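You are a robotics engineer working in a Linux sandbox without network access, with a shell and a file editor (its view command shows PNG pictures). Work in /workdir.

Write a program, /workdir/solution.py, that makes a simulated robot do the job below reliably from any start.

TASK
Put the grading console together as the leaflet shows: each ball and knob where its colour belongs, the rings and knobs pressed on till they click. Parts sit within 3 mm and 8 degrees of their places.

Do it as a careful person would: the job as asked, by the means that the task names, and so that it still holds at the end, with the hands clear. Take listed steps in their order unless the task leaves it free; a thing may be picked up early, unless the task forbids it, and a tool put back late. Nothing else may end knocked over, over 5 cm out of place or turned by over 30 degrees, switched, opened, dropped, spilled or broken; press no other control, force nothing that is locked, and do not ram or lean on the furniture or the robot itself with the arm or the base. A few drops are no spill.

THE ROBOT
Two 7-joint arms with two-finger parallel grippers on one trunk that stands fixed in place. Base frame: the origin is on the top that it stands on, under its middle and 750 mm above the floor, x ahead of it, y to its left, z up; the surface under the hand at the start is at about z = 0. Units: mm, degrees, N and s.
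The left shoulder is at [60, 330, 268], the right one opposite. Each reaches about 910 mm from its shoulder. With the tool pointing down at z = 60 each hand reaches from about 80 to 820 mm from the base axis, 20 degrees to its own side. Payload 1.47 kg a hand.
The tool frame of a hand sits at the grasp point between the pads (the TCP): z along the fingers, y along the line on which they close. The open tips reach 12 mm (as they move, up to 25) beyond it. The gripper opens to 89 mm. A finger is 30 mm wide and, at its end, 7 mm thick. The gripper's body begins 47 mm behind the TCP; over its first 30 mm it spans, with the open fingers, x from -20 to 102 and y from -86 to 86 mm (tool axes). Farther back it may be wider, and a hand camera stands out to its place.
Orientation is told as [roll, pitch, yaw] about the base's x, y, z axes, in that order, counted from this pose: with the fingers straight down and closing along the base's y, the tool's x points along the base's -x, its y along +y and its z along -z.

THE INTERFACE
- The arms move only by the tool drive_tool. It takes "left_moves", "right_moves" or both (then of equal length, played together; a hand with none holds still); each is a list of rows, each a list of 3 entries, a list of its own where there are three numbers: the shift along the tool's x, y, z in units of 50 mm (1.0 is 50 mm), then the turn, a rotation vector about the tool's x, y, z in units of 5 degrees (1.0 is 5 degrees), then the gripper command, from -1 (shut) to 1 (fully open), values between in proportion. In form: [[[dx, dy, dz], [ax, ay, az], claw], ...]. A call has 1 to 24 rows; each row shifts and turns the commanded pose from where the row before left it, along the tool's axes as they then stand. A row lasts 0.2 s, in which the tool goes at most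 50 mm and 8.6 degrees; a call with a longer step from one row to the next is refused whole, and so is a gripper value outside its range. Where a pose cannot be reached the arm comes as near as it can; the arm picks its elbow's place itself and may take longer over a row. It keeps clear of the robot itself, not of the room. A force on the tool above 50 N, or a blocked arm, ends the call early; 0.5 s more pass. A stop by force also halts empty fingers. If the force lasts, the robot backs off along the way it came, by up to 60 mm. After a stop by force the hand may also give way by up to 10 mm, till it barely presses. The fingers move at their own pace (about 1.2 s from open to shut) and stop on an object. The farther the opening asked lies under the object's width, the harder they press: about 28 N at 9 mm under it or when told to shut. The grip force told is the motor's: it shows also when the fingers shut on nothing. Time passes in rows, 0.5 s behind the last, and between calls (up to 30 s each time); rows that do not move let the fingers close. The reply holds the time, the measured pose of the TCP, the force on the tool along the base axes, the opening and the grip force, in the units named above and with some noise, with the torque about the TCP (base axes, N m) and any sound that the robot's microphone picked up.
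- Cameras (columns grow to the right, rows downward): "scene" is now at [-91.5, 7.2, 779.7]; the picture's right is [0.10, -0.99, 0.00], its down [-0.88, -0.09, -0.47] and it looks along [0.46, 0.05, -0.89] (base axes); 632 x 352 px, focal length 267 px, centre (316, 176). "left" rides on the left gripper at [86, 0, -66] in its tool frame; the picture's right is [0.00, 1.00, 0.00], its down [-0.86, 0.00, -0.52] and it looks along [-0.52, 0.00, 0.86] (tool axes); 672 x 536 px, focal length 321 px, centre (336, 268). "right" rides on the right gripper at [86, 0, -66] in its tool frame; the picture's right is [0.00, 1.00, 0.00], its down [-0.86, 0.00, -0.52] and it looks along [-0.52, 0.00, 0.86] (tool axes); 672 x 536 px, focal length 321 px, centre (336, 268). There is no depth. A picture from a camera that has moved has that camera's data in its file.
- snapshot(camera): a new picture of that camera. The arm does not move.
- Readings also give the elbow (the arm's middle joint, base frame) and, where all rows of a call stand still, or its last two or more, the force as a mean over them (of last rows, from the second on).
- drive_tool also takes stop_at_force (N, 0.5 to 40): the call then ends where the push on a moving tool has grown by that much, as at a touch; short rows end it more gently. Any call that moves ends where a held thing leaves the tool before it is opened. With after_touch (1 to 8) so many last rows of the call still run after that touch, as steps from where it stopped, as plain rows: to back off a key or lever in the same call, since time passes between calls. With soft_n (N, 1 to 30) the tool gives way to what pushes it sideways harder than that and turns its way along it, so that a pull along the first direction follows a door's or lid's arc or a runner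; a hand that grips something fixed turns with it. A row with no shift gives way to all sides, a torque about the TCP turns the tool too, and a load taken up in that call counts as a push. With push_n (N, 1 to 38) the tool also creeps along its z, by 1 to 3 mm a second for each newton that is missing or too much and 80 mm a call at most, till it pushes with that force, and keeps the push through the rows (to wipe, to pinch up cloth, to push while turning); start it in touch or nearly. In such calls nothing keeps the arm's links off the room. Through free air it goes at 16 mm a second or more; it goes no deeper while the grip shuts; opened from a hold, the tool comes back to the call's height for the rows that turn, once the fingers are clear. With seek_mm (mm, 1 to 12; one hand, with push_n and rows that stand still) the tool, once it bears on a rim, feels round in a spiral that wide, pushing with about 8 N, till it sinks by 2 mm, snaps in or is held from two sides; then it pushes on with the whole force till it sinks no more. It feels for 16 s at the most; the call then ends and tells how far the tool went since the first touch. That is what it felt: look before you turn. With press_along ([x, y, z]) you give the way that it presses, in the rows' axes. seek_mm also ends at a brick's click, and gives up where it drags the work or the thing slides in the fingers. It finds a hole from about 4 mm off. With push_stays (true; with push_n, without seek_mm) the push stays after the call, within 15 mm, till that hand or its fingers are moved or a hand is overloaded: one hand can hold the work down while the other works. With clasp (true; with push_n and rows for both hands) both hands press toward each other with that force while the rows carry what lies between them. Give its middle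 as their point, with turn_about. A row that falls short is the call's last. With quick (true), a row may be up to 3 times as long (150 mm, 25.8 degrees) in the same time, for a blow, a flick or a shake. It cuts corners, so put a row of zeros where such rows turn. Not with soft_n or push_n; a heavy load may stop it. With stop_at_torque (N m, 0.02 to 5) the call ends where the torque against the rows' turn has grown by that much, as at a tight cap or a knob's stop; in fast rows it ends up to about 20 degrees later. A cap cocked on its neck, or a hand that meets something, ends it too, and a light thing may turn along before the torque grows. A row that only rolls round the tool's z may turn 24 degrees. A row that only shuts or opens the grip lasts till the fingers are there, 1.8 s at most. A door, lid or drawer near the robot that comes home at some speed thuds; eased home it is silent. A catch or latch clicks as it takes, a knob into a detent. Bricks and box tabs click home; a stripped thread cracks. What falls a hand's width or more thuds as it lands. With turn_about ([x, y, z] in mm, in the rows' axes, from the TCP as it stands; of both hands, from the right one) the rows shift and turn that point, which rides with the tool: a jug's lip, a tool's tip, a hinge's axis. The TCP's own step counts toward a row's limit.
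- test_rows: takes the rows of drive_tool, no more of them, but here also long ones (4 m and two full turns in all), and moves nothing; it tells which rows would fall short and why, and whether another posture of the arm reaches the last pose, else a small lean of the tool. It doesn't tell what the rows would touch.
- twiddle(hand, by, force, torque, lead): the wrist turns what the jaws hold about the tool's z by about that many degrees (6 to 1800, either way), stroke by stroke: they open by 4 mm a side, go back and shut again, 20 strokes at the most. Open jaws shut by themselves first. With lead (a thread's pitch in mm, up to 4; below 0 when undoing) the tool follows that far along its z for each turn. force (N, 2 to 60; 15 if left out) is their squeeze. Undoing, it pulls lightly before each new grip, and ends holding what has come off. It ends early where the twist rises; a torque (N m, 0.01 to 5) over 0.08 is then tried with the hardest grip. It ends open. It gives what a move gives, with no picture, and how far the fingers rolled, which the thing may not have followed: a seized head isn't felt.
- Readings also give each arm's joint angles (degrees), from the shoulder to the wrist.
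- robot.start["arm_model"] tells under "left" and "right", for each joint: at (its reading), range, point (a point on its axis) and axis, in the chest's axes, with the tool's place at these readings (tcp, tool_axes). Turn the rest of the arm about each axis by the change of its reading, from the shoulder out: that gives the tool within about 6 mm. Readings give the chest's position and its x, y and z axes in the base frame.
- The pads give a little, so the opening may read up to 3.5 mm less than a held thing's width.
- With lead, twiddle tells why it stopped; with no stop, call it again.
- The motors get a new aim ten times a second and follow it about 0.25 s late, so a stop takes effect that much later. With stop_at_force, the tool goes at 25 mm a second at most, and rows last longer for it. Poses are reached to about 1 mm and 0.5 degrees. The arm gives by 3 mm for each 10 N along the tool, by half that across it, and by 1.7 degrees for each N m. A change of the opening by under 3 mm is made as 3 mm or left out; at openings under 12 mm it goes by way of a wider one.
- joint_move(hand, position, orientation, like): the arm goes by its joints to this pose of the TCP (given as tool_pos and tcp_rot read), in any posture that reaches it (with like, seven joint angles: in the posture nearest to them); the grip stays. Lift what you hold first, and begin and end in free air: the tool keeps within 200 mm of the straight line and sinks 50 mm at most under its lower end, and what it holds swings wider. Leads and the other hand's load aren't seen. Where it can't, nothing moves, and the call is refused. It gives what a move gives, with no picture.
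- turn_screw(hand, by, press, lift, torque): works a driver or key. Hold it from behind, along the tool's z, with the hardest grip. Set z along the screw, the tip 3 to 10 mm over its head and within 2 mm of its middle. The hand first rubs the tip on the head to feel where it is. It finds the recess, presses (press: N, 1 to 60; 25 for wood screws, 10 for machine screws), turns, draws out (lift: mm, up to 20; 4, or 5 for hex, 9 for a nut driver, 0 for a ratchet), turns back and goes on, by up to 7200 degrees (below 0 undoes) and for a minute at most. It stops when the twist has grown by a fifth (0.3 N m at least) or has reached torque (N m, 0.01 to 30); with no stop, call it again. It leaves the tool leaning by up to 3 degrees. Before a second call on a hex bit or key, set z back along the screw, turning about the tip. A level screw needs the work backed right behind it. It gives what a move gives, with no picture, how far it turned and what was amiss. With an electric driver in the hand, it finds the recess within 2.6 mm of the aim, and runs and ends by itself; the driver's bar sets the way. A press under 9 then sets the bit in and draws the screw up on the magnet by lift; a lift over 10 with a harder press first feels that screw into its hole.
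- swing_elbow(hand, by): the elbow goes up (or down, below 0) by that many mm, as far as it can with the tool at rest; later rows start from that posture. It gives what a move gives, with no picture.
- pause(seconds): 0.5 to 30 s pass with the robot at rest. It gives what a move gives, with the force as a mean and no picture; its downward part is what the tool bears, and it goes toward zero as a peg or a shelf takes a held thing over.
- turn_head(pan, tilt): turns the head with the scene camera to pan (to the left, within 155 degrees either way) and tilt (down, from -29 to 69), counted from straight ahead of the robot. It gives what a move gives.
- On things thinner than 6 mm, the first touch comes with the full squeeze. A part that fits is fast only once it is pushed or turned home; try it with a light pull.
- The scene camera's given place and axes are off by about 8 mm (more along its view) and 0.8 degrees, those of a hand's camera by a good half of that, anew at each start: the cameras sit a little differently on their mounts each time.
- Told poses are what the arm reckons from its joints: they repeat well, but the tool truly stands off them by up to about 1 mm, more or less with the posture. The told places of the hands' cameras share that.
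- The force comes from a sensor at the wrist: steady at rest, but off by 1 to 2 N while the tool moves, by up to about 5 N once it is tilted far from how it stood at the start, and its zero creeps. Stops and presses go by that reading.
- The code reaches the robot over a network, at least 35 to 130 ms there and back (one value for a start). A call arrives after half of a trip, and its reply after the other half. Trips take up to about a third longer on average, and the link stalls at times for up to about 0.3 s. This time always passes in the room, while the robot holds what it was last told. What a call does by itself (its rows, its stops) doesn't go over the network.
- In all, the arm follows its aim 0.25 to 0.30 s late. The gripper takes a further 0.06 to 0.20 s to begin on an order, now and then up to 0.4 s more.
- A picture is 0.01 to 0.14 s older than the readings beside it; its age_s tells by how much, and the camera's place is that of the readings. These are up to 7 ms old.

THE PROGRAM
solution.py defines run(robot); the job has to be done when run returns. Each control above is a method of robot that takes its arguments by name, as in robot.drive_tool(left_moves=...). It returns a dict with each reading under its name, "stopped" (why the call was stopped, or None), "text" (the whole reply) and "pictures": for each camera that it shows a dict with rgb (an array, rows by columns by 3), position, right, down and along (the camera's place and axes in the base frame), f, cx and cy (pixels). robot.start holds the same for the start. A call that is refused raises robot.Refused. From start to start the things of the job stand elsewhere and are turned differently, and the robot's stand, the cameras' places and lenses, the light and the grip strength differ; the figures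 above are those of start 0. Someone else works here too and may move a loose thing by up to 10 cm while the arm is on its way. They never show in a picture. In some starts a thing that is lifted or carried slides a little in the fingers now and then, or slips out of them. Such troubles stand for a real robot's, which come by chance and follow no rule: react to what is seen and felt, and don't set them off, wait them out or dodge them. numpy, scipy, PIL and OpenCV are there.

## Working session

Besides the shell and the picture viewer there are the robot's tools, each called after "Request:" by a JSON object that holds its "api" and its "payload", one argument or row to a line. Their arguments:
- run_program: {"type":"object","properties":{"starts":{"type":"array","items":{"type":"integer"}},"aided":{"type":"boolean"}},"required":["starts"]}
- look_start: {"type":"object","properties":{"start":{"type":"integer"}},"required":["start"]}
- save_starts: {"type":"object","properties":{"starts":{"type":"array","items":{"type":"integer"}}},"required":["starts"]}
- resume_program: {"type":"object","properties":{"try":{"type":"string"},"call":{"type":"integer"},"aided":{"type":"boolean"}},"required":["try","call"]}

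Start 0 reads:
clock: 0.0
left_tool_pos: [378.8, 98.5, 297.4]
left_tcp_rot: [0.0, 0.0, 0.0]
left_ft_force: [0.0, 0.0, 0.0]
left_wrist_torque: [0.0, 0.0, 0.0]
left_grip_width: 88.8
left_grip_force: 0.1
left_joint angles: [39.8, -16.5, -3.3, 122.4, -1.0, 74.0, -143.2]
left_elbow: [37.0, 353.0, 564.1]
right_tool_pos: [348.5, -178.1, 366.2]
right_tcp_rot: [0.2, -0.1, 0.0]
right_ft_force: [0.0, 0.0, 0.0]
right_wrist_torque: [0.0, 0.0, 0.0]
right_grip_width: 88.8
right_grip_force: 0.0
right_joint angles: [62.7, -33.0, -24.5, 121.0, -12.9, 89.3, -138.1]
right_elbow: [25.0, -446.0, 539.9]
chest position: [-0.2, 0.0, 268.0]
chest axes: [[1.0, 0.0, 0.0], [0.0, 1.0, 0.0], [0.0, 0.0, 1.0]]
head pan, tilt: [6.0, 62.3]
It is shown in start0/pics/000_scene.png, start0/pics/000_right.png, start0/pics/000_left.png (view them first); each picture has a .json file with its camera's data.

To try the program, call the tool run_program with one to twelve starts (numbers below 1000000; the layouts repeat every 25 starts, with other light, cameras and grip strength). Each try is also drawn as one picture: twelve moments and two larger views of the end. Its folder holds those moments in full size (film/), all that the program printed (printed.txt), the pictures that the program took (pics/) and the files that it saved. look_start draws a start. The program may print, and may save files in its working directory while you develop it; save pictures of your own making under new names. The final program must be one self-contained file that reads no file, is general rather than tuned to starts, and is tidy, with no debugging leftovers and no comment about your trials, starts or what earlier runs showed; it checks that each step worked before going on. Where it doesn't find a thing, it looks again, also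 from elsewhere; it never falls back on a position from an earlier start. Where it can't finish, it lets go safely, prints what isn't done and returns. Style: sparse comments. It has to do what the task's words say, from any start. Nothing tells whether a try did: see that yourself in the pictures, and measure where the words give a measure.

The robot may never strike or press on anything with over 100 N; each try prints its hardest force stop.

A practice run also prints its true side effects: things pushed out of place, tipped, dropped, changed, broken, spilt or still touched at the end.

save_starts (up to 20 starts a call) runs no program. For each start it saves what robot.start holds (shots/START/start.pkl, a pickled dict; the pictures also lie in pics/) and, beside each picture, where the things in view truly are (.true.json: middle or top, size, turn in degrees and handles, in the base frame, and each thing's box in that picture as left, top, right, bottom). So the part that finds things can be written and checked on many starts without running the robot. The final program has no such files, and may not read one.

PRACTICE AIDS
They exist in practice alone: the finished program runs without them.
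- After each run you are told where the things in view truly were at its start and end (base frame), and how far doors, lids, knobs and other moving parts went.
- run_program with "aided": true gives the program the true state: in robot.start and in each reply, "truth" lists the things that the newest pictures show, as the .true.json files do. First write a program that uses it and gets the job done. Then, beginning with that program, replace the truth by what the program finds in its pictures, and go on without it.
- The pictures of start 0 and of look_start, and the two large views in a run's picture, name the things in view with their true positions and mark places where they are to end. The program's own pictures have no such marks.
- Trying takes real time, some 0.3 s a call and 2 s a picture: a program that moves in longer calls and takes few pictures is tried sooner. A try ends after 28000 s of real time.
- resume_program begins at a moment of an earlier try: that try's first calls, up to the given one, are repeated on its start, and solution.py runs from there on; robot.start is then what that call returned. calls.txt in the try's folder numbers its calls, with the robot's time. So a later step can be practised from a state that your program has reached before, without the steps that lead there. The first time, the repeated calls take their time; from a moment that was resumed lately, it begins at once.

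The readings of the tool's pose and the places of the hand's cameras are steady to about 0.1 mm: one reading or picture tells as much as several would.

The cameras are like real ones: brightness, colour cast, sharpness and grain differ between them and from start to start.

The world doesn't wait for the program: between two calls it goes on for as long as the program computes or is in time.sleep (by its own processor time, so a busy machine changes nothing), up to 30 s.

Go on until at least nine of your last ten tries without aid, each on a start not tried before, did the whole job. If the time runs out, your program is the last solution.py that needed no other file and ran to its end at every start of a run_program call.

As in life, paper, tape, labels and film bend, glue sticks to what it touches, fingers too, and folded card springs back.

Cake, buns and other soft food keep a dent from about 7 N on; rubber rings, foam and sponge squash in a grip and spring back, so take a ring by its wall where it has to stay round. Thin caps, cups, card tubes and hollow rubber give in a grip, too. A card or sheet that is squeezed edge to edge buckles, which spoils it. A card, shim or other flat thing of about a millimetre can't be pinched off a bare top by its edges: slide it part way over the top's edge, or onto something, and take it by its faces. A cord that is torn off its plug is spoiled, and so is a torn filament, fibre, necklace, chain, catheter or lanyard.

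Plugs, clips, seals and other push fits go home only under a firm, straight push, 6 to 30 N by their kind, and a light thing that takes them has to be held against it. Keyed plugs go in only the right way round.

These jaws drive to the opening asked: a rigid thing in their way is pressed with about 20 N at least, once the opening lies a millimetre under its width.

```bash
cd /workdir; ls -laR . | head -50; nproc; free -g; python3 -c "import cv2, numpy, scipy; print(cv2.__version__, numpy.__version__, scipy.__version__)"; python3 --version
```

```text
.:
total 16
drwxr-xr-x  4 agent agent 4096 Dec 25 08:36 .
drwxr-xr-x 22 root  root  4096 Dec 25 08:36 ..
drwxr-xr-x  2 agent agent 4096 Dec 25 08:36 pics
drwxr-xr-x  3 agent agent 4096 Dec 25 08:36 start0

./pics:
total 8
drwxr-xr-x 2 agent agent 4096 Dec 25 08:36 .
drwxr-xr-x 4 agent agent 4096 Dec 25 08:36 ..

./start0:
total 12
drwxr-xr-x 3 agent agent 4096 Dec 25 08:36 .
drwxr-xr-x 4 agent agent 4096 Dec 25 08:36 ..
drwxr-xr-x 2 agent agent 4096 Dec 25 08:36 pics

./start0/pics:
total 1260
drwxr-xr-x 2 agent agent   4096 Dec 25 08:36 .
drwxr-xr-x 3 agent agent   4096 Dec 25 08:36 ..
-rw-r--r-- 1 agent agent    190 Jan  1  1970 000_left.json
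-rw-r--r-- 1 agent agent 453927 Jan  1  1970 000_left.png
-rw-r--r-- 1 agent agent    190 Jan  1  1970 000_right.json
-rw-r--r-- 1 agent agent 465376 Jan  1  1970 000_right.png
-rw-r--r-- 1 agent agent    193 Jan  1  1970 000_scene.json
-rw-r--r-- 1 agent agent 347977 Jan  1  1970 000_scene.png
2
               total        used        free      shared  buff/cache   available
Mem:               3           0           3           0           0           3
Swap:              0           0           0
4.12.0 2.3.5 1.16.1
Python 3.13.15
```

View /workdir/start0/pics/000_scene.png

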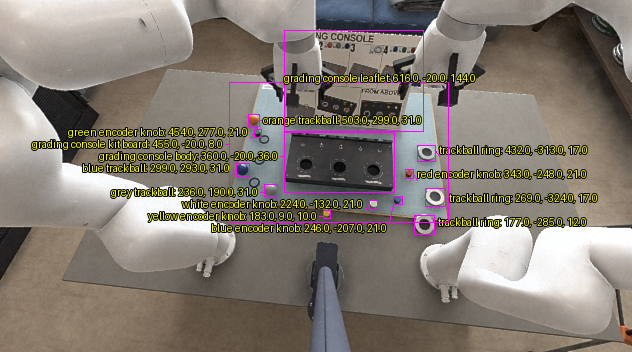

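View /workdir/start0/pics/000_right.png

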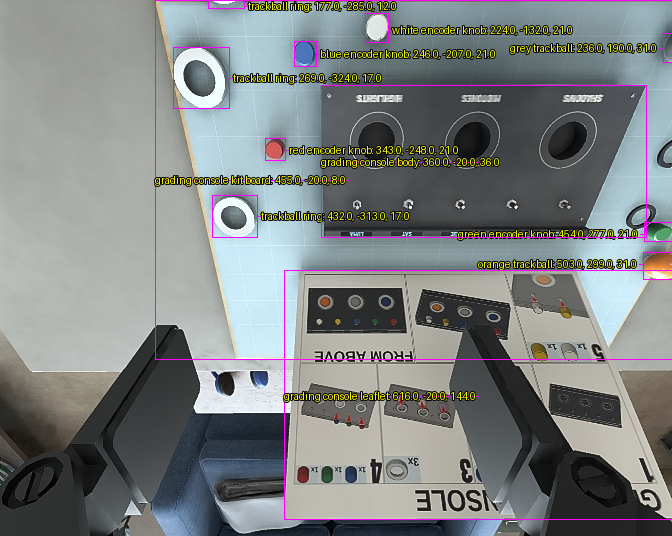

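View /workdir/start0/pics/000_left.png

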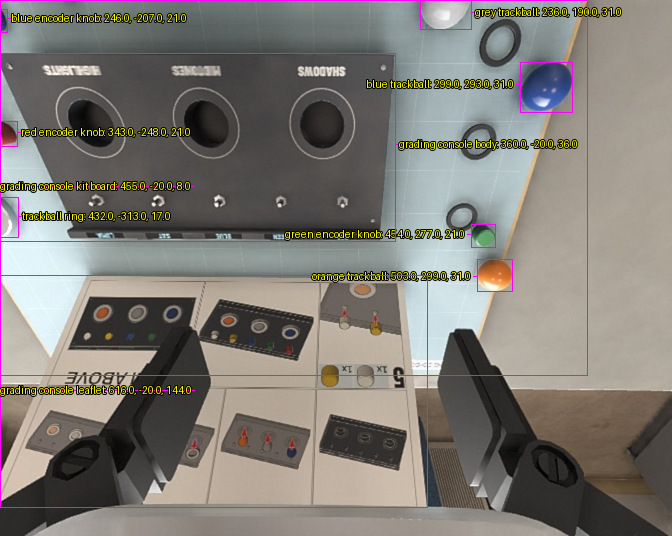

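Request:
{"api": "save_starts", "payload": {
  "starts": [0,1,2,3,4,5,6,7,8,9,10,11]
}}

```text
shots/0: start.pkl, pics/000_scene.true.json, pics/000_right.true.json, pics/000_left.true.json
shots/1: start.pkl, pics/000_scene.true.json, pics/000_right.true.json, pics/000_left.true.json
shots/2: start.pkl, pics/000_scene.true.json, pics/000_right.true.json, pics/000_left.true.json
shots/3: start.pkl, pics/000_scene.true.json, pics/000_right.true.json, pics/000_left.true.json
shots/4: start.pkl, pics/000_scene.true.json, pics/000_right.true.json, pics/000_left.true.json
shots/5: start.pkl, pics/000_scene.true.json, pics/000_right.true.json, pics/000_left.true.json
shots/6: start.pkl, pics/000_scene.true.json, pics/000_right.true.json, pics/000_left.true.json
shots/7: start.pkl, pics/000_scene.true.json, pics/000_right.true.json, pics/000_left.true.json
shots/8: start.pkl, pics/000_scene.true.json, pics/000_right.true.json, pics/000_left.true.json
shots/9: start.pkl, pics/000_scene.true.json, pics/000_right.true.json, pics/000_left.true.json
shots/10: start.pkl, pics/000_scene.true.json, pics/000_right.true.json, pics/000_left.true.json
shots/11: start.pkl, pics/000_scene.true.json, pics/000_right.true.json, pics/000_left.true.json
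```

```bash
cd /workdir; cat start0/pics/*.json; ls -R shots | head -40
```

```text
{"position": [292.9, 98.8, 364.6], "right": [0.0008, 1.0, -0.0], "down": [0.8558, -0.0006, 0.5173], "along": [0.5173, -0.0003, -0.8558], "f": 320.7, "cx": 336.0, "cy": 268.0, "age_s": 0.047}{"position": [261.8, -179.6, 432.4], "right": [0.0003, 1.0, 0.004], "down": [0.855, -0.0023, 0.5186], "along": [0.5187, 0.0033, -0.855], "f": 320.7, "cx": 336.0, "cy": 268.0, "age_s": 0.041}{"position": [-91.5, 7.2, 779.7], "right": [0.1044, -0.9945, 0.0], "down": [-0.8803, -0.0924, -0.4654], "along": [0.4628, 0.0486, -0.8851], "f": 266.6, "cx": 316.0, "cy": 176.0, "age_s": 0.049}shots:
0
1
10
11
2
3
4
5
6
7
8
9

shots/0:
pics
start.pkl

shots/0/pics:
000_left.json
000_left.png
000_left.true.json
000_right.json
000_right.png
000_right.true.json
000_scene.json
000_scene.png
000_scene.true.json

shots/1:
pics
start.pkl

shots/1/pics:
000_left.json
000_left.png
000_left.true.json
000_right.json
000_right.png
000_right.true.json
```

```bash
cd /workdir; cat shots/0/pics/000_scene.true.json; echo; python3 -c "
import pickle
d=pickle.load(open('shots/0/start.pkl','rb'))
for k,v in d.items():
    if k=='pictures':
        for c,p in v.items(): print(c,{a:(b if a!='rgb' else b.shape) for a,b in p.items()})
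    else: print(k,repr(v))
"
```

```text
{"time_s": 0.0, "things": [{"name": "blue trackball", "centre": [299.0, 293.0, 31.0], "size": [40.0, 40.0, 40.0], "yaw": -171.0, "tilt": 0, "foot_top_z": [11.0, 51.0], "box": [236, 163, 249, 176]}, {"name": "grey trackball", "centre": [236.0, 190.0, 31.0], "size": [40.0, 40.0, 40.0], "yaw": 89.0, "tilt": 0, "foot_top_z": [11.0, 51.0], "box": [264, 184, 277, 196]}, {"name": "orange trackball", "centre": [503.0, 299.0, 31.0], "size": [40.0, 40.0, 40.0], "yaw": -107.0, "tilt": 0, "foot_top_z": [11.0, 51.0], "box": [248, 114, 259, 126]}, {"name": "trackball ring", "centre": [177.0, -285.0, 12.0], "size": [59.0, 59.0, 11.0], "yaw": -141.0, "tilt": 14, "foot_top_z": [-3.0, 28.0], "box": [414, 215, 434, 234]}, {"name": "trackball ring", "centre": [269.0, -324.0, 17.0], "size": [59.0, 59.0, 11.0], "yaw": 89.0, "tilt": 0, "foot_top_z": [11.0, 22.0], "box": [425, 188, 445, 206]}, {"name": "trackball ring", "centre": [432.0, -313.0, 17.0], "size": [59.0, 59.0, 11.0], "yaw": -24.0, "tilt": 0, "foot_top_z": [11.0, 22.0], "box": [417, 145, 435, 161]}, {"name": "red encoder knob", "centre": [343.0, -248.0, 21.0], "size": [22.0, 22.0, 19.0], "yaw": -164.0, "tilt": 0, "foot_top_z": [11.0, 30.0], "box": [405, 169, 413, 178]}, {"name": "green encoder knob", "centre": [454.0, 277.0, 21.0], "size": [22.0, 22.0, 19.0], "yaw": 5.0, "tilt": 0, "foot_top_z": [11.0, 30.0], "box": [254, 129, 261, 137]}, {"name": "blue encoder knob", "centre": [246.0, -207.0, 21.0], "size": [22.0, 22.0, 19.0], "yaw": 80.0, "tilt": 0, "foot_top_z": [11.0, 30.0], "box": [393, 196, 402, 204]}, {"name": "yellow encoder knob", "centre": [183.0, 9.0, 10.0], "size": [22.0, 22.0, 19.0], "yaw": -90.0, "tilt": 0, "foot_top_z": [0.0, 19.0], "box": [323, 210, 330, 218]}, {"name": "white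 encoder knob", "centre": [224.0, -132.0, 21.0], "size": [22.0, 22.0, 19.0], "yaw": -88.0, "tilt": 0, "foot_top_z": [11.0, 30.0], "box": [369, 200, 377, 209]}, {"name": "grading console body", "centre": [360.0, -20.0, 36.0], "size": [340.0, 170.0, 50.0], "yaw": -90.0, "tilt": 0, "foot_top_z": [11.0, 61.0], "box": [284, 132, 394, 192]}, {"name": "grading console kit board", "centre": [455.0, -20.0, 8.0], "size": [680.0, 520.0, 15.0], "yaw": -90.0, "tilt": 0, "foot_top_z": [0.0, 15.0], "box": [229, 82, 448, 222]}, {"name": "grading console leaflet", "centre": [616.0, -20.0, 144.0], "size": [420.0, 193.0, 265.0], "yaw": -90.0, "tilt": 0, "foot_top_z": [11.0, 276.0], "box": [284, 30, 423, 131]}]}
stopped None
text 'clock: 0.0\nleft_tool_pos: [378.8, 98.5, 297.4]\nleft_tcp_rot: [0.0, 0.0, 0.0]\nleft_ft_force: [0.0, 0.0, 0.0]\nleft_wrist_torque: [0.0, 0.0, 0.0]\nleft_grip_width: 88.8\nleft_grip_force: 0.1\nleft_joint angles: [39.8, -16.5, -3.3, 122.4, -1.0, 74.0, -143.2]\nleft_elbow: [37.0, 353.0, 564.1]\nright_tool_pos: [348.5, -178.1, 366.2]\nright_tcp_rot: [0.2, -0.1, 0.0]\nright_ft_force: [0.0, 0.0, 0.0]\nright_wrist_torque: [0.0, 0.0, 0.0]\nright_grip_width: 88.8\nright_grip_force: 0.0\nright_joint angles: [62.7, -33.0, -24.5, 121.0, -12.9, 89.3, -138.1]\nright_elbow: [25.0, -446.0, 539.9]\nchest position: [-0.2, 0.0, 268.0]\nchest axes: [[1.0, 0.0, 0.0], [0.0, 1.0, 0.0], [0.0, 0.0, 1.0]]\nhead pan, tilt: [6.0, 62.3]'
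clock 0.0
left_tool_pos [378.8, 98.5, 297.4]
left_tcp_rot [0.0, 0.0, 0.0]
left_ft_force [0.0, 0.0, 0.0]
left_wrist_torque [0.0, 0.0, 0.0]
left_grip_width 88.8
left_grip_force 0.1
left_joint angles [39.8, -16.5, -3.3, 122.4, -1.0, 74.0, -143.2]
left_elbow [37.0, 353.0, 564.1]
right_tool_pos [348.5, -178.1, 366.2]
right_tcp_rot [0.2, -0.1, 0.0]
right_ft_force [0.0, 0.0, 0.0]
right_wrist_torque [0.0, 0.0, 0.0]
right_grip_width 88.8
right_grip_force 0.0
right_joint angles [62.7, -33.0, -24.5, 121.0, -12.9, 89.3, -138.1]
right_elbow [25.0, -446.0, 539.9]
chest position [-0.2, 0.0, 268.0]
chest axes [[1.0, 0.0, 0.0], [0.0, 1.0, 0.0], [0.0, 0.0, 1.0]]
head pan, tilt [6.0, 62.3]
scene {'position': array([-91.5,   7.2, 779.7]), 'right': array([ 0.1044, -0.9945,  0.    ]), 'down': array([-0.8803, -0.0924, -0.4654]), 'along': array([ 0.4628,  0.0486, -0.8851]), 'f': 266.6, 'cx': 316.0, 'cy': 176.0, 'age_s': 0.049, 'rgb': (352, 632, 3)}
right {'position': array([ 261.8, -179.6,  432.4]), 'right': array([3.e-04, 1.e+00, 4.e-03]), 'down': array([ 0.855 , -0.0023,  0.5186]), 'along': array([ 0.5187,  0.0033, -0.855 ]), 'f': 320.7, 'cx': 336.0, 'cy': 268.0, 'age_s': 0.041, 'rgb': (536, 672, 3)}
left {'position': array([292.9,  98.8, 364.6]), 'right': array([ 8.e-04,  1.e+00, -0.e+00]), 'down': array([ 8.558e-01, -6.000e-04,  5.173e-01]), 'along': array([ 5.173e-01, -3.000e-04, -8.558e-01]), 'f': 320.7, 'cx': 336.0, 'cy': 268.0, 'age_s': 0.047, 'rgb': (536, 672, 3)}
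arm_model {'left': {'at': [39.75, -16.5, -3.32, 122.44, -0.97, 74.03, -143.17], 'range': [[-175.0, 175.0], [-116.0, 118.0], [-175.0, 175.0], [-3.0, 181.0], [-175.0, 175.0], [-95.0, 178.0], [-175.0, 175.0]], 'point': [[60.0, 330.0, 0.0], [60.0, 330.0, 0.0], [-4.0, 383.2, 281.0], [36.6, 353.4, 295.9], [318.0, 144.3, 276.1], [318.0, 144.3, 276.1], [378.8, 98.7, 179.1]], 'axis': [[0.0, 0.0, -1.0], [0.6394, 0.7688, 0.0], [0.2183, -0.1816, -0.9588], [0.5957, 0.8031, -0.0164], [-0.7695, 0.5764, 0.2751], [0.5995, 0.8004, -0.0002], [0.0001, 0.0002, 1.0]], 'slides': [False, False, False, False, False, False, False], 'tcp': [378.8, 98.7, 29.3], 'tool_axes': [[-1.0, 0.0, 0.0001], [0.0, 1.0, -0.0002], [-0.0001, -0.0002, -1.0]]}, 'right': {'at': [62.73, -32.96, -24.49, 121.01, -12.94, 89.32, -138.09], 'range': [[-175.0, 175.0], [-116.0, 118.0], [-175.0, 175.0], [-3.0, 181.0], [-175.0, 175.0], [-95.0, 178.0], [-175.0, 175.0]], 'point': [[60.0, -330.0, 0.0], [60.0, -330.0, 0.0], [-13.0, -471.7, 245.9], [24.7, -446.0, 271.9], [291.6, -229.8, 344.7], [291.6, -229.8, 344.7], [348.4, -178.6, 248.0]], 'axis': [[0.0, 0.0, 1.0], [-0.8889, 0.4581, 0.0], [-0.2492, -0.4835, 0.8391], [-0.6496, 0.7261, 0.2255], [0.744, 0.6681, -0.0079], [-0.6681, 0.744, 0.0016], [0.0018, 0.0038, -1.0]], 'slides': [False, False, False, False, False, False, False], 'tcp': [348.6, -178.1, 98.2], 'tool_axes': [[-1.0, -0.0002, -0.0018], [-0.0002, 1.0, 0.0038], [0.0018, 0.0038, -1.0]]}}
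```

Request:
{"api": "save_starts", "payload": {
  "starts": [12,13,14,15,16,17,18,19,20,21,22,23,24]
}}

```text
shots/12: start.pkl, pics/000_scene.true.json, pics/000_right.true.json, pics/000_left.true.json
shots/13: start.pkl, pics/000_scene.true.json, pics/000_right.true.json, pics/000_left.true.json
shots/14: start.pkl, pics/000_scene.true.json, pics/000_right.true.json, pics/000_left.true.json
shots/15: start.pkl, pics/000_scene.true.json, pics/000_right.true.json, pics/000_left.true.json
shots/16: start.pkl, pics/000_scene.true.json, pics/000_right.true.json, pics/000_left.true.json
shots/17: start.pkl, pics/000_scene.true.json, pics/000_right.true.json, pics/000_left.true.json
shots/18: start.pkl, pics/000_scene.true.json, pics/000_right.true.json, pics/000_left.true.json
shots/19: start.pkl, pics/000_scene.true.json, pics/000_right.true.json, pics/000_left.true.json
shots/20: start.pkl, pics/000_scene.true.json, pics/000_right.true.json, pics/000_left.true.json
shots/21: start.pkl, pics/000_scene.true.json, pics/000_right.true.json, pics/000_left.true.json
shots/22: start.pkl, pics/000_scene.true.json, pics/000_right.true.json, pics/000_left.true.json
shots/23: start.pkl, pics/000_scene.true.json, pics/000_right.true.json, pics/000_left.true.json
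shots/24: start.pkl, pics/000_scene.true.json, pics/000_right.true.json, pics/000_left.true.json
```

```bash
cd /workdir; mkdir -p dev; cat > dev/summ.py <<'E'
import pickle, json, glob, numpy as np, cv2
for s in range(25):
    d=pickle.load(open(f'shots/{s}/start.pkl','rb'))
    th={}
    for c in ['scene','left','right']:
        for t in json.load(open(f'shots/{s}/pics/000_{c}.true.json'))['things']:
            th[(t['name'],tuple(t['centre']))]=t
    print('---',s,d['left_tool_pos'],d['left_tcp_rot'],d['right_tool_pos'],d['right_tcp_rot'],d['head pan, tilt'],d['chest position'], d['pictures']['left']['f'], d['pictures']['scene']['f'])
    for t in th.values():
        print('  ',t['name'].replace('grading console ','').replace('encoder ',''),[int(x) for x in t['centre']],[int(x) for x in t['size']],int(t['yaw']),t['tilt'] or '', end=' |')
    print()
E
python3 dev/summ.py
```

```text
--- 0 [378.8, 98.5, 297.4] [0.0, 0.0, 0.0] [348.5, -178.1, 366.2] [0.2, -0.1, 0.0] [6.0, 62.3] [-0.2, 0.0, 268.0] 320.7 266.6
   blue trackball [299, 293, 31] [40, 40, 40] -171  |   grey trackball [236, 190, 31] [40, 40, 40] 89  |   orange trackball [503, 299, 31] [40, 40, 40] -107  |   trackball ring [177, -285, 12] [59, 59, 11] -141 14 |   trackball ring [269, -324, 17] [59, 59, 11] 89  |   trackball ring [432, -313, 17] [59, 59, 11] -24  |   red knob [343, -248, 21] [22, 22, 19] -164  |   green knob [454, 277, 21] [22, 22, 19] 5  |   blue knob [246, -207, 21] [22, 22, 19] 80  |   yellow knob [183, 9, 10] [22, 22, 19] -90  |   white knob [224, -132, 21] [22, 22, 19] -88  |   body [360, -20, 36] [340, 170, 50] -90  |   kit board [455, -20, 8] [680, 520, 15] -90  |   leaflet [616, -20, 144] [420, 193, 265] -90  |
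--- 1 [317.4, 42.9, 371.4] [0.0, 0.0, 0.0] [407.0, -218.9, 321.9] [-0.1, 0.1, 0.1] [-16.2, 63.7] [-0.1, -0.1, 268.1] 320.7 231.1
   blue trackball [512, 253, 31] [40, 40, 40] -166  |   grey trackball [205, 200, 31] [40, 40, 40] 59  |   orange trackball [337, 184, 31] [40, 40, 40] 1  |   trackball ring [207, -337, 17] [59, 59, 11] -109  |   trackball ring [320, -352, 17] [59, 59, 11] -113  |   trackball ring [430, -323, 17] [59, 59, 11] -112  |   red knob [159, -177, 11] [22, 22, 19] -84 90 |   green knob [304, 298, 21] [22, 22, 19] 83  |   blue knob [293, -230, 21] [22, 22, 19] 146  |   yellow knob [156, -214, 10] [22, 22, 19] 100  |   white knob [154, -46, 10] [22, 22, 19] 177  |   body [360, -20, 36] [340, 170, 50] -90  |   leaflet [616, -20, 144] [420, 193, 265] -90  |   kit board [455, -20, 8] [680, 520, 15] -90  |
--- 2 [375.9, 109.9, 304.2] [0.0, 0.0, 0.0] [406.4, -221.3, 268.4] [0.0, 0.0, 0.0] [3.4, 61.8] [-0.0, -0.0, 268.1] 320.7 221.6
   blue trackball [434, 303, 31] [40, 40, 40] -99  |   grey trackball [508, 317, 31] [40, 40, 40] -141  |   orange trackball [490, 226, 31] [40, 40, 40] -3  |   trackball ring [185, -224, 14] [59, 59, 11] 54 17 |   trackball ring [360, -260, 17] [59, 59, 11] -131  |   trackball ring [469, -370, 14] [59, 59, 11] -12 17 |   red knob [180, -301, 11] [22, 22, 19] -87 90 |   green knob [483, -6, 21] [22, 22, 19] -29  |   blue knob [151, -86, 10] [22, 22, 19] -130  |   yellow knob [237, -95, 21] [22, 22, 19] -17  |   white knob [164, -159, 11] [22, 22, 19] 96 90 |   body [360, -20, 36] [340, 170, 50] -90  |   leaflet [616, -20, 144] [420, 193, 265] -90  |   kit board [455, -20, 8] [680, 520, 15] -90  |
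--- 3 [383.0, 259.7, 336.1] [0.0, 0.0, 0.0] [441.5, -138.0, 265.8] [-0.1, 0.0, 0.0] [4.0, 63.9] [-0.1, 0.1, 268.1] 320.7 220.8
   blue trackball [363, 291, 31] [40, 40, 40] -103  |   grey trackball [202, 411, 31] [40, 40, 40] -59  |   orange trackball [312, 409, 31] [40, 40, 40] -65  |   trackball ring [131, -162, 6] [59, 59, 11] -139  |   trackball ring [414, -283, 12] [59, 59, 11] 22 12 |   trackball ring [464, -188, 17] [59, 59, 11] 120  |   red knob [242, 143, 21] [22, 22, 19] -28  |   green knob [506, 378, 21] [22, 22, 19] 20  |   blue knob [340, -257, 21] [22, 22, 19] -114  |   yellow knob [129, -37, 10] [22, 22, 19] 138  |   white knob [177, -34, 10] [22, 22, 19] -63  |   leaflet [616, 80, 144] [420, 193, 265] -90  |   body [360, 80, 36] [340, 170, 50] -90  |   kit board [455, 80, 8] [680, 520, 15] -90  |
--- 4 [454.6, -85.7, 292.3] [0.0, 0.0, 0.0] [67.8, -730.3, 350.5] [0.0, 0.1, 0.0] [-20.4, 60.9] [0.0, -0.0, 268.1] 320.7 255.5
   blue trackball [202, 10, 31] [40, 40, 40] 28  |   grey trackball [303, 71, 31] [40, 40, 40] -57 42 |   orange trackball [379, 116, 31] [40, 40, 40] -29  |   trackball ring [121, -521, 6] [59, 59, 11] 116  |   trackball ring [312, -475, 17] [59, 59, 11] -90  |   trackball ring [436, -545, 17] [59, 59, 11] -145  |   red knob [222, -460, 21] [22, 22, 19] 163  |   green knob [295, -16, 21] [22, 22, 19] -86  |   blue knob [367, -588, 11] [22, 22, 19] 11 90 |   yellow knob [180, -166, 10] [22, 22, 19] -37  |   white knob [473, -234, 21] [22, 22, 19] -174  |   leaflet [616, -220, 144] [420, 193, 265] -90  |   body [360, -220, 36] [340, 170, 50] -90  |   kit board [455, -220, 8] [680, 520, 15] -90  |
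--- 5 [461.8, 27.4, 313.4] [0.0, 0.0, 0.0] [424.9, -388.3, 291.1] [0.0, 0.0, 0.0] [-10.6, 62.4] [0.0, -0.0, 268.1] 320.7 226.3
   blue trackball [203, 124, 31] [40, 40, 40] 159  |   grey trackball [436, 191, 31] [40, 40, 40] 119  |   orange trackball [216, 240, 31] [40, 40, 40] 59  |   trackball ring [218, -141, 17] [59, 59, 11] -108  |   trackball ring [431, -366, 15] [59, 59, 11] -165 19 |   trackball ring [417, -280, 17] [59, 59, 11] -177  |   red knob [284, -251, 21] [22, 22, 19] 135  |   green knob [367, 348, 11] [22, 22, 19] 180 90 |   blue knob [295, -354, 21] [22, 22, 19] -67  |   yellow knob [173, -24, 10] [22, 22, 19] 23  |   white knob [142, -206, 10] [22, 22, 19] -99  |   leaflet [616, -20, 144] [420, 193, 265] -90  |   body [360, -20, 36] [340, 170, 50] -90  |   kit board [455, -20, 8] [680, 520, 15] -90  |
--- 6 [388.7, 250.9, 315.8] [0.0, 0.0, 0.0] [389.5, -40.1, 282.3] [0.0, 0.0, 0.1] [10.1, 62.8] [0.2, 0.0, 267.9] 320.7 262.9
   blue trackball [429, 307, 31] [40, 40, 40] 91  |   grey trackball [223, 407, 31] [40, 40, 40] -36  |   orange trackball [219, 244, 31] [40, 40, 40] 46  |   trackball ring [104, -36, 6] [59, 59, 11] -30  |   trackball ring [295, -206, 17] [59, 59, 11] -82  |   trackball ring [454, -275, 13] [59, 59, 11] -54 15 |   red knob [166, 34, 11] [22, 22, 19] 89 90 |   green knob [494, 368, 21] [22, 22, 19] -147  |   blue knob [479, 106, 21] [22, 22, 19] 76  |   yellow knob [434, -128, 21] [22, 22, 19] -142  |   white knob [148, -122, 10] [22, 22, 19] -102  |   body [360, 80, 36] [340, 170, 50] -90  |   kit board [455, 80, 8] [680, 520, 15] -90  |   leaflet [616, 80, 144] [420, 193, 265] -90  |
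--- 7 [373.4, 115.5, 371.7] [0.1, 0.0, 0.1] [491.4, -353.5, 266.0] [0.0, 0.0, 0.0] [-8.8, 61.6] [-0.1, -0.1, 268.0] 320.7 224.3
   blue trackball [456, 276, 31] [40, 40, 40] 163  |   grey trackball [483, 35, 31] [40, 40, 40] 177  |   orange trackball [225, 232, 31] [40, 40, 40] -47  |   trackball ring [111, 10, 6] [59, 59, 11] -127  |   trackball ring [357, -247, 17] [59, 59, 11] -10  |   trackball ring [346, -346, 17] [59, 59, 11] -173  |   red knob [455, -226, 21] [22, 22, 19] -111  |   green knob [388, 218, 21] [22, 22, 19] 36  |   blue knob [257, -385, 11] [22, 22, 19] 179 90 |   yellow knob [249, -185, 21] [22, 22, 19] 18  |   white knob [196, 31, 21] [22, 22, 19] -149  |   body [360, -20, 36] [340, 170, 50] -90  |   leaflet [616, -20, 144] [420, 193, 265] -90  |   kit board [455, -20, 8] [680, 520, 15] -90  |
--- 8 [387.7, -54.9, 303.8] [-0.1, 0.0, 0.0] [369.1, -520.9, 321.1] [0.0, 0.0, 0.0] [-12.2, 59.7] [-0.1, 0.1, 268.1] 320.7 290.9
   blue trackball [317, 120, 31] [40, 40, 40] -52  |   grey trackball [293, 10, 31] [40, 40, 40] -31  |   orange trackball [93, -68, 31] [40, 40, 40] 15  |   trackball ring [505, -470, 17] [59, 59, 11] 138  |   trackball ring [701, -371, 17] [59, 59, 11] -131  |   trackball ring [576, -553, 6] [59, 59, 11] -169  |   red knob [476, -80, 21] [22, 22, 19] -95  |   green knob [131, -114, 21] [22, 22, 19] -75  |   blue knob [466, -517, 10] [22, 22, 19] -132  |   yellow knob [438, -414, 21] [22, 22, 19] -90  |   white knob [424, -462, 10] [22, 22, 19] 83  |   leaflet [591, -3, 144] [420, 193, 265] -45  |   body [410, -184, 36] [340, 170, 50] -45  |   kit board [477, -117, 8] [680, 520, 15] -45  |
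--- 9 [388.8, 250.9, 295.7] [0.0, 0.0, 0.1] [380.0, -93.9, 332.2] [0.0, 0.0, 0.0] [12.7, 65.4] [-0.1, 0.1, 268.0] 320.7 263.6
   blue trackball [207, 290, 31] [40, 40, 40] 9  |   grey trackball [361, 407, 31] [40, 40, 40] 162  |   orange trackball [201, 402, 31] [40, 40, 40] 102  |   trackball ring [143, -190, 6] [59, 59, 11] -82  |   trackball ring [280, -277, 12] [59, 59, 11] -31 14 |   trackball ring [354, -163, 17] [59, 59, 11] -157  |   red knob [248, 172, 21] [22, 22, 19] 102  |   green knob [393, 306, 21] [22, 22, 19] 147  |   blue knob [386, -228, 21] [22, 22, 19] -65  |   yellow knob [167, 13, 10] [22, 22, 19] 71  |   white knob [242, -106, 21] [22, 22, 19] -25  |   body [360, 80, 36] [340, 170, 50] -90  |   kit board [455, 80, 8] [680, 520, 15] -90  |   leaflet [616, 80, 144] [420, 193, 265] -90  |
--- 10 [436.6, 153.3, 286.2] [0.0, 0.0, 0.1] [409.9, -216.6, 291.6] [0.0, 0.0, -0.1] [-5.6, 63.6] [0.1, -0.1, 268.1] 320.7 240.8
   blue trackball [279, 243, 31] [40, 40, 40] 78  |   grey trackball [274, 355, 31] [40, 40, 40] 9  |   orange trackball [436, 337, 31] [40, 40, 40] -62  |   trackball ring [54, -201, 6] [59, 59, 11] -13  |   trackball ring [377, -325, 13] [59, 59, 11] -38 15 |   trackball ring [394, -235, 17] [59, 59, 11] -90  |   red knob [126, -8, 10] [22, 22, 19] 50  |   green knob [173, 211, 21] [22, 22, 19] -2  |   blue knob [182, -146, 21] [22, 22, 19] -143  |   yellow knob [404, -170, 21] [22, 22, 19] -18  |   white knob [325, -186, 21] [22, 22, 19] 1  |   leaflet [566, 30, 144] [420, 193, 265] -90  |   kit board [405, 30, 8] [680, 520, 15] -90  |   body [310, 30, 36] [340, 170, 50] -90  |
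--- 11 [438.5, 148.7, 286.3] [0.0, 0.0, 0.0] [413.8, -206.7, 279.1] [0.0, 0.0, 0.0] [-5.3, 64.1] [-0.1, -0.1, 268.2] 320.7 246.4
   blue trackball [370, 216, 31] [40, 40, 40] -76  |   grey trackball [246, 310, 31] [40, 40, 40] -10  |   orange trackball [492, 226, 31] [40, 40, 40] -113 103 |   trackball ring [112, -191, 6] [59, 59, 11] -27  |   trackball ring [274, -259, 17] [59, 59, 11] 4  |   trackball ring [306, -369, 14] [59, 59, 11] 47 17 |   red knob [248, 28, 21] [22, 22, 19] -108  |   green knob [345, 279, 21] [22, 22, 19] 99  |   blue knob [210, -164, 21] [22, 22, 19] -163  |   yellow knob [230, -92, 21] [22, 22, 19] -74  |   white knob [167, -112, 11] [22, 22, 19] 91 90 |   leaflet [616, -20, 144] [420, 193, 265] -90  |   body [360, -20, 36] [340, 170, 50] -90  |   kit board [455, -20, 8] [680, 520, 15] -90  |
--- 12 [306.3, 457.8, 298.6] [-0.1, -0.1, -0.1] [388.4, 51.4, 363.7] [0.0, 0.0, 0.0] [7.8, 62.0] [-0.1, -0.0, 267.9] 320.7 256.9
   blue trackball [199, 462, 31] [40, 40, 40] -132  |   grey trackball [460, 397, 31] [40, 40, 40] -137  |   orange trackball [293, 441, 31] [40, 40, 40] 147 2 |   trackball ring [120, 17, 6] [59, 59, 11] 23  |   trackball ring [131, -87, 6] [59, 59, 11] 88  |   trackball ring [424, -209, 6] [59, 59, 11] 55  |   red knob [259, -175, 10] [22, 22, 19] 32  |   green knob [333, 505, 21] [22, 22, 19] 136  |   blue knob [164, 110, 11] [22, 22, 19] -83 90 |   yellow knob [362, -81, 21] [22, 22, 19] 162  |   white knob [179, 206, 10] [22, 22, 19] -155  |   body [360, 180, 36] [340, 170, 50] -90  |   leaflet [616, 180, 144] [420, 193, 265] -90  |   kit board [455, 180, 8] [680, 520, 15] -90  |
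--- 13 [428.6, 338.5, 297.7] [-0.1, 0.0, 0.2] [319.2, -25.0, 364.4] [0.0, 0.1, 0.1] [14.6, 63.3] [-0.2, -0.0, 268.1] 320.7 227.6
   blue trackball [457, 288, 31] [40, 40, 40] -176  |   grey trackball [460, 406, 31] [40, 40, 40] 54  |   orange trackball [228, 385, 31] [40, 40, 40] -95  |   trackball ring [375, -277, 12] [59, 59, 11] -36 14 |   trackball ring [182, -235, 13] [59, 59, 11] 113 16 |   trackball ring [341, -159, 17] [59, 59, 11] -117  |   red knob [145, 90, 10] [22, 22, 19] -46  |   green knob [166, 222, 11] [22, 22, 19] 79 90 |   blue knob [140, -102, 10] [22, 22, 19] 35  |   yellow knob [249, -161, 21] [22, 22, 19] -51  |   white knob [196, -35, 21] [22, 22, 19] 47  |   body [360, 80, 36] [340, 170, 50] -90  |   leaflet [616, 80, 144] [420, 193, 265] -90  |   kit board [455, 80, 8] [680, 520, 15] -90  |
--- 14 [364.7, 143.0, 370.9] [0.0, 0.0, 0.0] [399.7, -233.8, 293.1] [0.0, 0.0, 0.0] [-4.1, 64.8] [-0.0, 0.0, 268.0] 320.7 209.8
   blue trackball [317, 275, 31] [40, 40, 40] 72  |   grey trackball [451, 309, 31] [40, 40, 40] -120  |   orange trackball [166, 309, 31] [40, 40, 40] -137  |   trackball ring [280, -227, 17] [59, 59, 11] -26  |   trackball ring [207, -324, 13] [59, 59, 11] 41 15 |   trackball ring [127, -64, 12] [59, 59, 11] 101 14 |   red knob [131, -171, 10] [22, 22, 19] 122  |   green knob [442, 60, 21] [22, 22, 19] 13  |   blue knob [317, -292, 21] [22, 22, 19] 10  |   yellow knob [121, 58, 10] [22, 22, 19] -4  |   white knob [182, 122, 21] [22, 22, 19] 167  |   leaflet [566, 30, 144] [420, 193, 265] -90  |   body [310, 30, 36] [340, 170, 50] -90  |   kit board [405, 30, 8] [680, 520, 15] -90  |
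--- 15 [379.0, 99.7, 360.3] [0.0, 0.0, 0.1] [407.5, -219.3, 276.6] [-0.1, 0.0, 0.1] [-7.0, 62.4] [0.1, 0.2, 268.0] 320.7 261.2
   blue trackball [230, 257, 31] [40, 40, 40] -157  |   grey trackball [294, 317, 31] [40, 40, 40] -161  |   orange trackball [491, 310, 31] [40, 40, 40] 9  |   trackball ring [173, -147, 12] [59, 59, 11] -92 13 |   trackball ring [356, -376, 13] [59, 59, 11] -23 15 |   trackball ring [452, -337, 17] [59, 59, 11] 127  |   red knob [287, -336, 21] [22, 22, 19] 170  |   green knob [447, 210, 21] [22, 22, 19] -17  |   blue knob [158, 62, 10] [22, 22, 19] 124  |   yellow knob [231, -248, 21] [22, 22, 19] -117  |   white knob [180, 1, 10] [22, 22, 19] 23  |   body [360, -20, 36] [340, 170, 50] -90  |   leaflet [616, -20, 144] [420, 193, 265] -90  |   kit board [455, -20, 8] [680, 520, 15] -90  |
--- 16 [462.6, 5.8, 332.3] [0.0, 0.0, 0.0] [428.7, -353.9, 280.8] [-0.1, -0.1, 0.1] [-2.3, 65.8] [0.1, 0.2, 268.1] 320.7 239.4
   blue trackball [150, 203, 31] [40, 40, 40] -178  |   grey trackball [329, 279, 31] [40, 40, 40] -173 105 |   orange trackball [148, 121, 31] [40, 40, 40] 77  |   trackball ring [390, -372, 13] [59, 59, 11] -165 16 |   trackball ring [203, -368, 14] [59, 59, 11] -115 18 |   trackball ring [119, -243, 11] [59, 59, 11] -98 12 |   red knob [208, -255, 21] [22, 22, 19] 134  |   green knob [432, 283, 21] [22, 22, 19] -173  |   yellow knob [94, -61, 10] [22, 22, 19] 155  |   white knob [120, -125, 10] [22, 22, 19] 71  |   leaflet [566, -20, 144] [420, 193, 265] -90  |   kit board [405, -20, 8] [680, 520, 15] -90  |   body [310, -20, 36] [340, 170, 50] -90  |
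--- 17 [461.5, 35.3, 241.7] [0.1, 0.0, 0.0] [359.2, -291.2, 331.8] [0.0, 0.0, 0.0] [-5.6, 63.9] [-0.2, 0.1, 268.0] 320.7 238.8
   blue trackball [319, 189, 31] [40, 40, 40] -2  |   grey trackball [454, 291, 31] [40, 40, 40] 178  |   orange trackball [197, 160, 31] [40, 40, 40] -166  |   trackball ring [227, -296, 17] [59, 59, 11] -122  |   trackball ring [170, -122, 11] [59, 59, 11] 162 12 |   trackball ring [368, -337, 17] [59, 59, 11] 73  |   red knob [230, -372, 10] [22, 22, 19] -4  |   green knob [313, 254, 21] [22, 22, 19] -85  |   blue knob [161, -223, 10] [22, 22, 19] 168  |   yellow knob [238, -100, 21] [22, 22, 19] 42  |   white knob [179, 8, 10] [22, 22, 19] -64  |   leaflet [616, -20, 144] [420, 193, 265] -90  |   body [360, -20, 36] [340, 170, 50] -90  |   kit board [455, -20, 8] [680, 520, 15] -90  |
--- 18 [461.8, 31.2, 366.8] [0.1, 0.0, 0.1] [325.6, -217.6, 361.0] [0.0, 0.0, 0.0] [-12.4, 59.9] [-0.1, -0.0, 268.0] 320.7 213.4
   blue trackball [504, 151, 31] [40, 40, 40] -158  |   grey trackball [235, 46, 31] [40, 40, 40] -36  |   orange trackball [483, 217, 31] [40, 40, 40] -153  |   trackball ring [232, -428, 17] [59, 59, 11] 162  |   trackball ring [379, -380, 17] [59, 59, 11] 83  |   trackball ring [453, -478, 12] [59, 59, 11] -137 14 |   red knob [153, -102, 10] [22, 22, 19] -159  |   green knob [182, 62, 11] [22, 22, 19] -77 90 |   blue knob [477, -205, 21] [22, 22, 19] -69  |   yellow knob [288, -345, 21] [22, 22, 19] 170  |   white knob [168, -273, 11] [22, 22, 19] -79 90 |   leaflet [616, -120, 144] [420, 193, 265] -90  |   body [360, -120, 36] [340, 170, 50] -90  |   kit board [455, -120, 8] [680, 520, 15] -90  |
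--- 19 [372.5, 121.2, 338.5] [0.0, 0.0, 0.1] [333.0, -206.6, 352.8] [0.0, 0.0, 0.1] [-4.8, 63.3] [0.2, -0.0, 268.0] 320.7 234.6
   blue trackball [329, 189, 31] [40, 40, 40] 14  |   grey trackball [259, 197, 31] [40, 40, 40] -46  |   orange trackball [260, 308, 31] [40, 40, 40] -124  |   trackball ring [210, -357, 15] [59, 59, 11] -46 19 |   trackball ring [406, -369, 14] [59, 59, 11] 145 17 |   trackball ring [126, -222, 6] [59, 59, 11] -134  |   red knob [132, 2, 10] [22, 22, 19] -45  |   green knob [488, 40, 21] [22, 22, 19] 107  |   blue knob [238, -216, 21] [22, 22, 19] -69  |   yellow knob [404, -230, 21] [22, 22, 19] 1  |   white knob [139, -124, 10] [22, 22, 19] -103  |   body [360, -20, 36] [340, 170, 50] -90  |   leaflet [616, -20, 144] [420, 193, 265] -90  |   kit board [455, -20, 8] [680, 520, 15] -90  |
--- 20 [387.2, 402.1, 309.6] [-0.1, 0.0, 0.0] [462.5, -13.4, 355.8] [0.0, 0.0, 0.0] [21.4, 61.5] [-0.0, 0.1, 267.9] 320.7 229.4
   blue trackball [453, 475, 31] [40, 40, 40] -170  |   grey trackball [292, 514, 31] [40, 40, 40] 116  |   trackball ring [259, -59, 17] [59, 59, 11] 63  |   trackball ring [425, -216, 6] [59, 59, 11] 6  |   trackball ring [431, -40, 17] [59, 59, 11] 10  |   red knob [184, 139, 10] [22, 22, 19] 66  |   green knob [371, 517, 21] [22, 22, 19] -152  |   blue knob [341, -156, 21] [22, 22, 19] -73  |   yellow knob [176, -110, 11] [22, 22, 19] -92 90 |   white knob [168, -30, 11] [22, 22, 19] 96 90 |   leaflet [616, 180, 144] [420, 193, 265] -90  |   body [360, 180, 36] [340, 170, 50] -90  |   kit board [455, 180, 8] [680, 520, 15] -90  |
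--- 21 [399.0, 530.3, 331.1] [0.0, 0.0, 0.0] [462.4, 15.2, 346.8] [0.0, 0.0, 0.0] [16.9, 62.3] [-0.1, 0.0, 268.0] 320.7 223.2
   grey trackball [370, 505, 31] [40, 40, 40] 135  |   orange trackball [464, 476, 31] [40, 40, 40] -115  |   trackball ring [117, -21, 6] [59, 59, 11] 47  |   trackball ring [270, -127, 17] [59, 59, 11] 41  |   trackball ring [396, -169, 14] [59, 59, 11] 174 17 |   red knob [131, 97, 10] [22, 22, 19] 153  |   blue knob [244, 235, 21] [22, 22, 19] -56  |   yellow knob [229, 22, 21] [22, 22, 19] 128  |   white knob [471, 143, 21] [22, 22, 19] 83  |   leaflet [616, 180, 144] [420, 193, 265] -90  |   body [360, 180, 36] [340, 170, 50] -90  |   kit board [455, 180, 8] [680, 520, 15] -90  |
--- 22 [405.5, 222.4, 308.4] [0.0, -0.1, 0.0] [377.4, -104.1, 346.2] [0.1, 0.0, 0.1] [9.1, 64.1] [-0.1, 0.0, 268.0] 320.7 278.8
   blue trackball [331, 256, 31] [40, 40, 40] -49  |   grey trackball [403, 338, 31] [40, 40, 40] -27  |   orange trackball [480, 317, 31] [40, 40, 40] -6  |   trackball ring [99, -78, 6] [59, 59, 11] -112  |   trackball ring [317, -210, 17] [59, 59, 11] 8  |   trackball ring [157, -177, 17] [59, 59, 11] -103  |   red knob [245, -266, 21] [22, 22, 19] 179  |   green knob [282, 363, 21] [22, 22, 19] -98  |   blue knob [121, 96, 11] [22, 22, 19] 94 90 |   yellow knob [219, -195, 21] [22, 22, 19] 170  |   white knob [82, 81, 10] [22, 22, 19] -62  |   leaflet [566, 30, 144] [420, 193, 265] -90  |   body [310, 30, 36] [340, 170, 50] -90  |   kit board [405, 30, 8] [680, 520, 15] -90  |
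--- 23 [431.6, 166.5, 275.8] [0.0, 0.0, 0.0] [426.6, -179.0, 289.2] [0.0, 0.0, 0.1] [-1.5, 66.9] [-0.1, 0.0, 268.0] 320.7 240.2
   blue trackball [346, 190, 31] [40, 40, 40] 42  |   grey trackball [435, 310, 31] [40, 40, 40] 1 91 |   orange trackball [277, 294, 31] [40, 40, 40] -179  |   trackball ring [364, -253, 17] [59, 59, 11] 173  |   trackball ring [227, -380, 12] [59, 59, 11] 88 13 |   trackball ring [58, -140, 6] [59, 59, 11] 61  |   red knob [181, -177, 10] [22, 22, 19] 45  |   green knob [223, 171, 21] [22, 22, 19] 93  |   blue knob [136, 25, 10] [22, 22, 19] -34  |   yellow knob [156, -110, 10] [22, 22, 19] -95  |   white knob [196, -43, 21] [22, 22, 19] -89  |   body [360, -20, 36] [340, 170, 50] -90  |   leaflet [616, -20, 144] [420, 193, 265] -90  |   kit board [455, -20, 8] [680, 520, 15] -90  |
--- 24 [442.6, 135.3, 283.9] [-0.1, 0.0, 0.0] [415.3, -202.4, 264.2] [0.0, 0.0, 0.2] [-2.7, 62.2] [-0.1, 0.1, 267.9] 320.7 282.9
   blue trackball [285, 320, 31] [40, 40, 40] -108  |   grey trackball [355, 310, 31] [40, 40, 40] -147  |   orange trackball [504, 250, 31] [40, 40, 40] -7  |   trackball ring [171, -32, 12] [59, 59, 11] -83 12 |   trackball ring [348, -255, 17] [59, 59, 11] -120  |   trackball ring [304, -425, 6] [59, 59, 11] -106  |   red knob [475, -123, 21] [22, 22, 19] -72  |   green knob [306, 228, 21] [22, 22, 19] 67  |   blue knob [165, -243, 11] [22, 22, 19] 79 90 |   yellow knob [257, -216, 21] [22, 22, 19] 169  |   white knob [199, -190, 21] [22, 22, 19] -36  |   leaflet [616, -20, 144] [420, 193, 265] -90  |   body [360, -20, 36] [340, 170, 50] -90  |   kit board [455, -20, 8] [680, 520, 15] -90  |
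```

```bash
cd /workdir; cat > dev/mont.py <<'E'
import pickle, numpy as np, cv2
ims=[]
for s in range(25):
    d=pickle.load(open(f'shots/{s}/start.pkl','rb'))
    im=d['pictures']['scene']['rgb'][:, :, ::-1].copy()
    cv2.putText(im,str(s),(5,25),0,1,(0,0,255),2)
    ims.append(im)
for k in range(3):
    g=ims[k*9:k*9+9]
    while len(g)<9: g.append(np.zeros_like(ims[0]))
    cv2.imwrite(f'dev/scenes{k}.jpg',np.vstack([np.hstack(g[i*3:i*3+3]) for i in range(3)]))
E
python3 dev/mont.py
```

```text
(no output)
```

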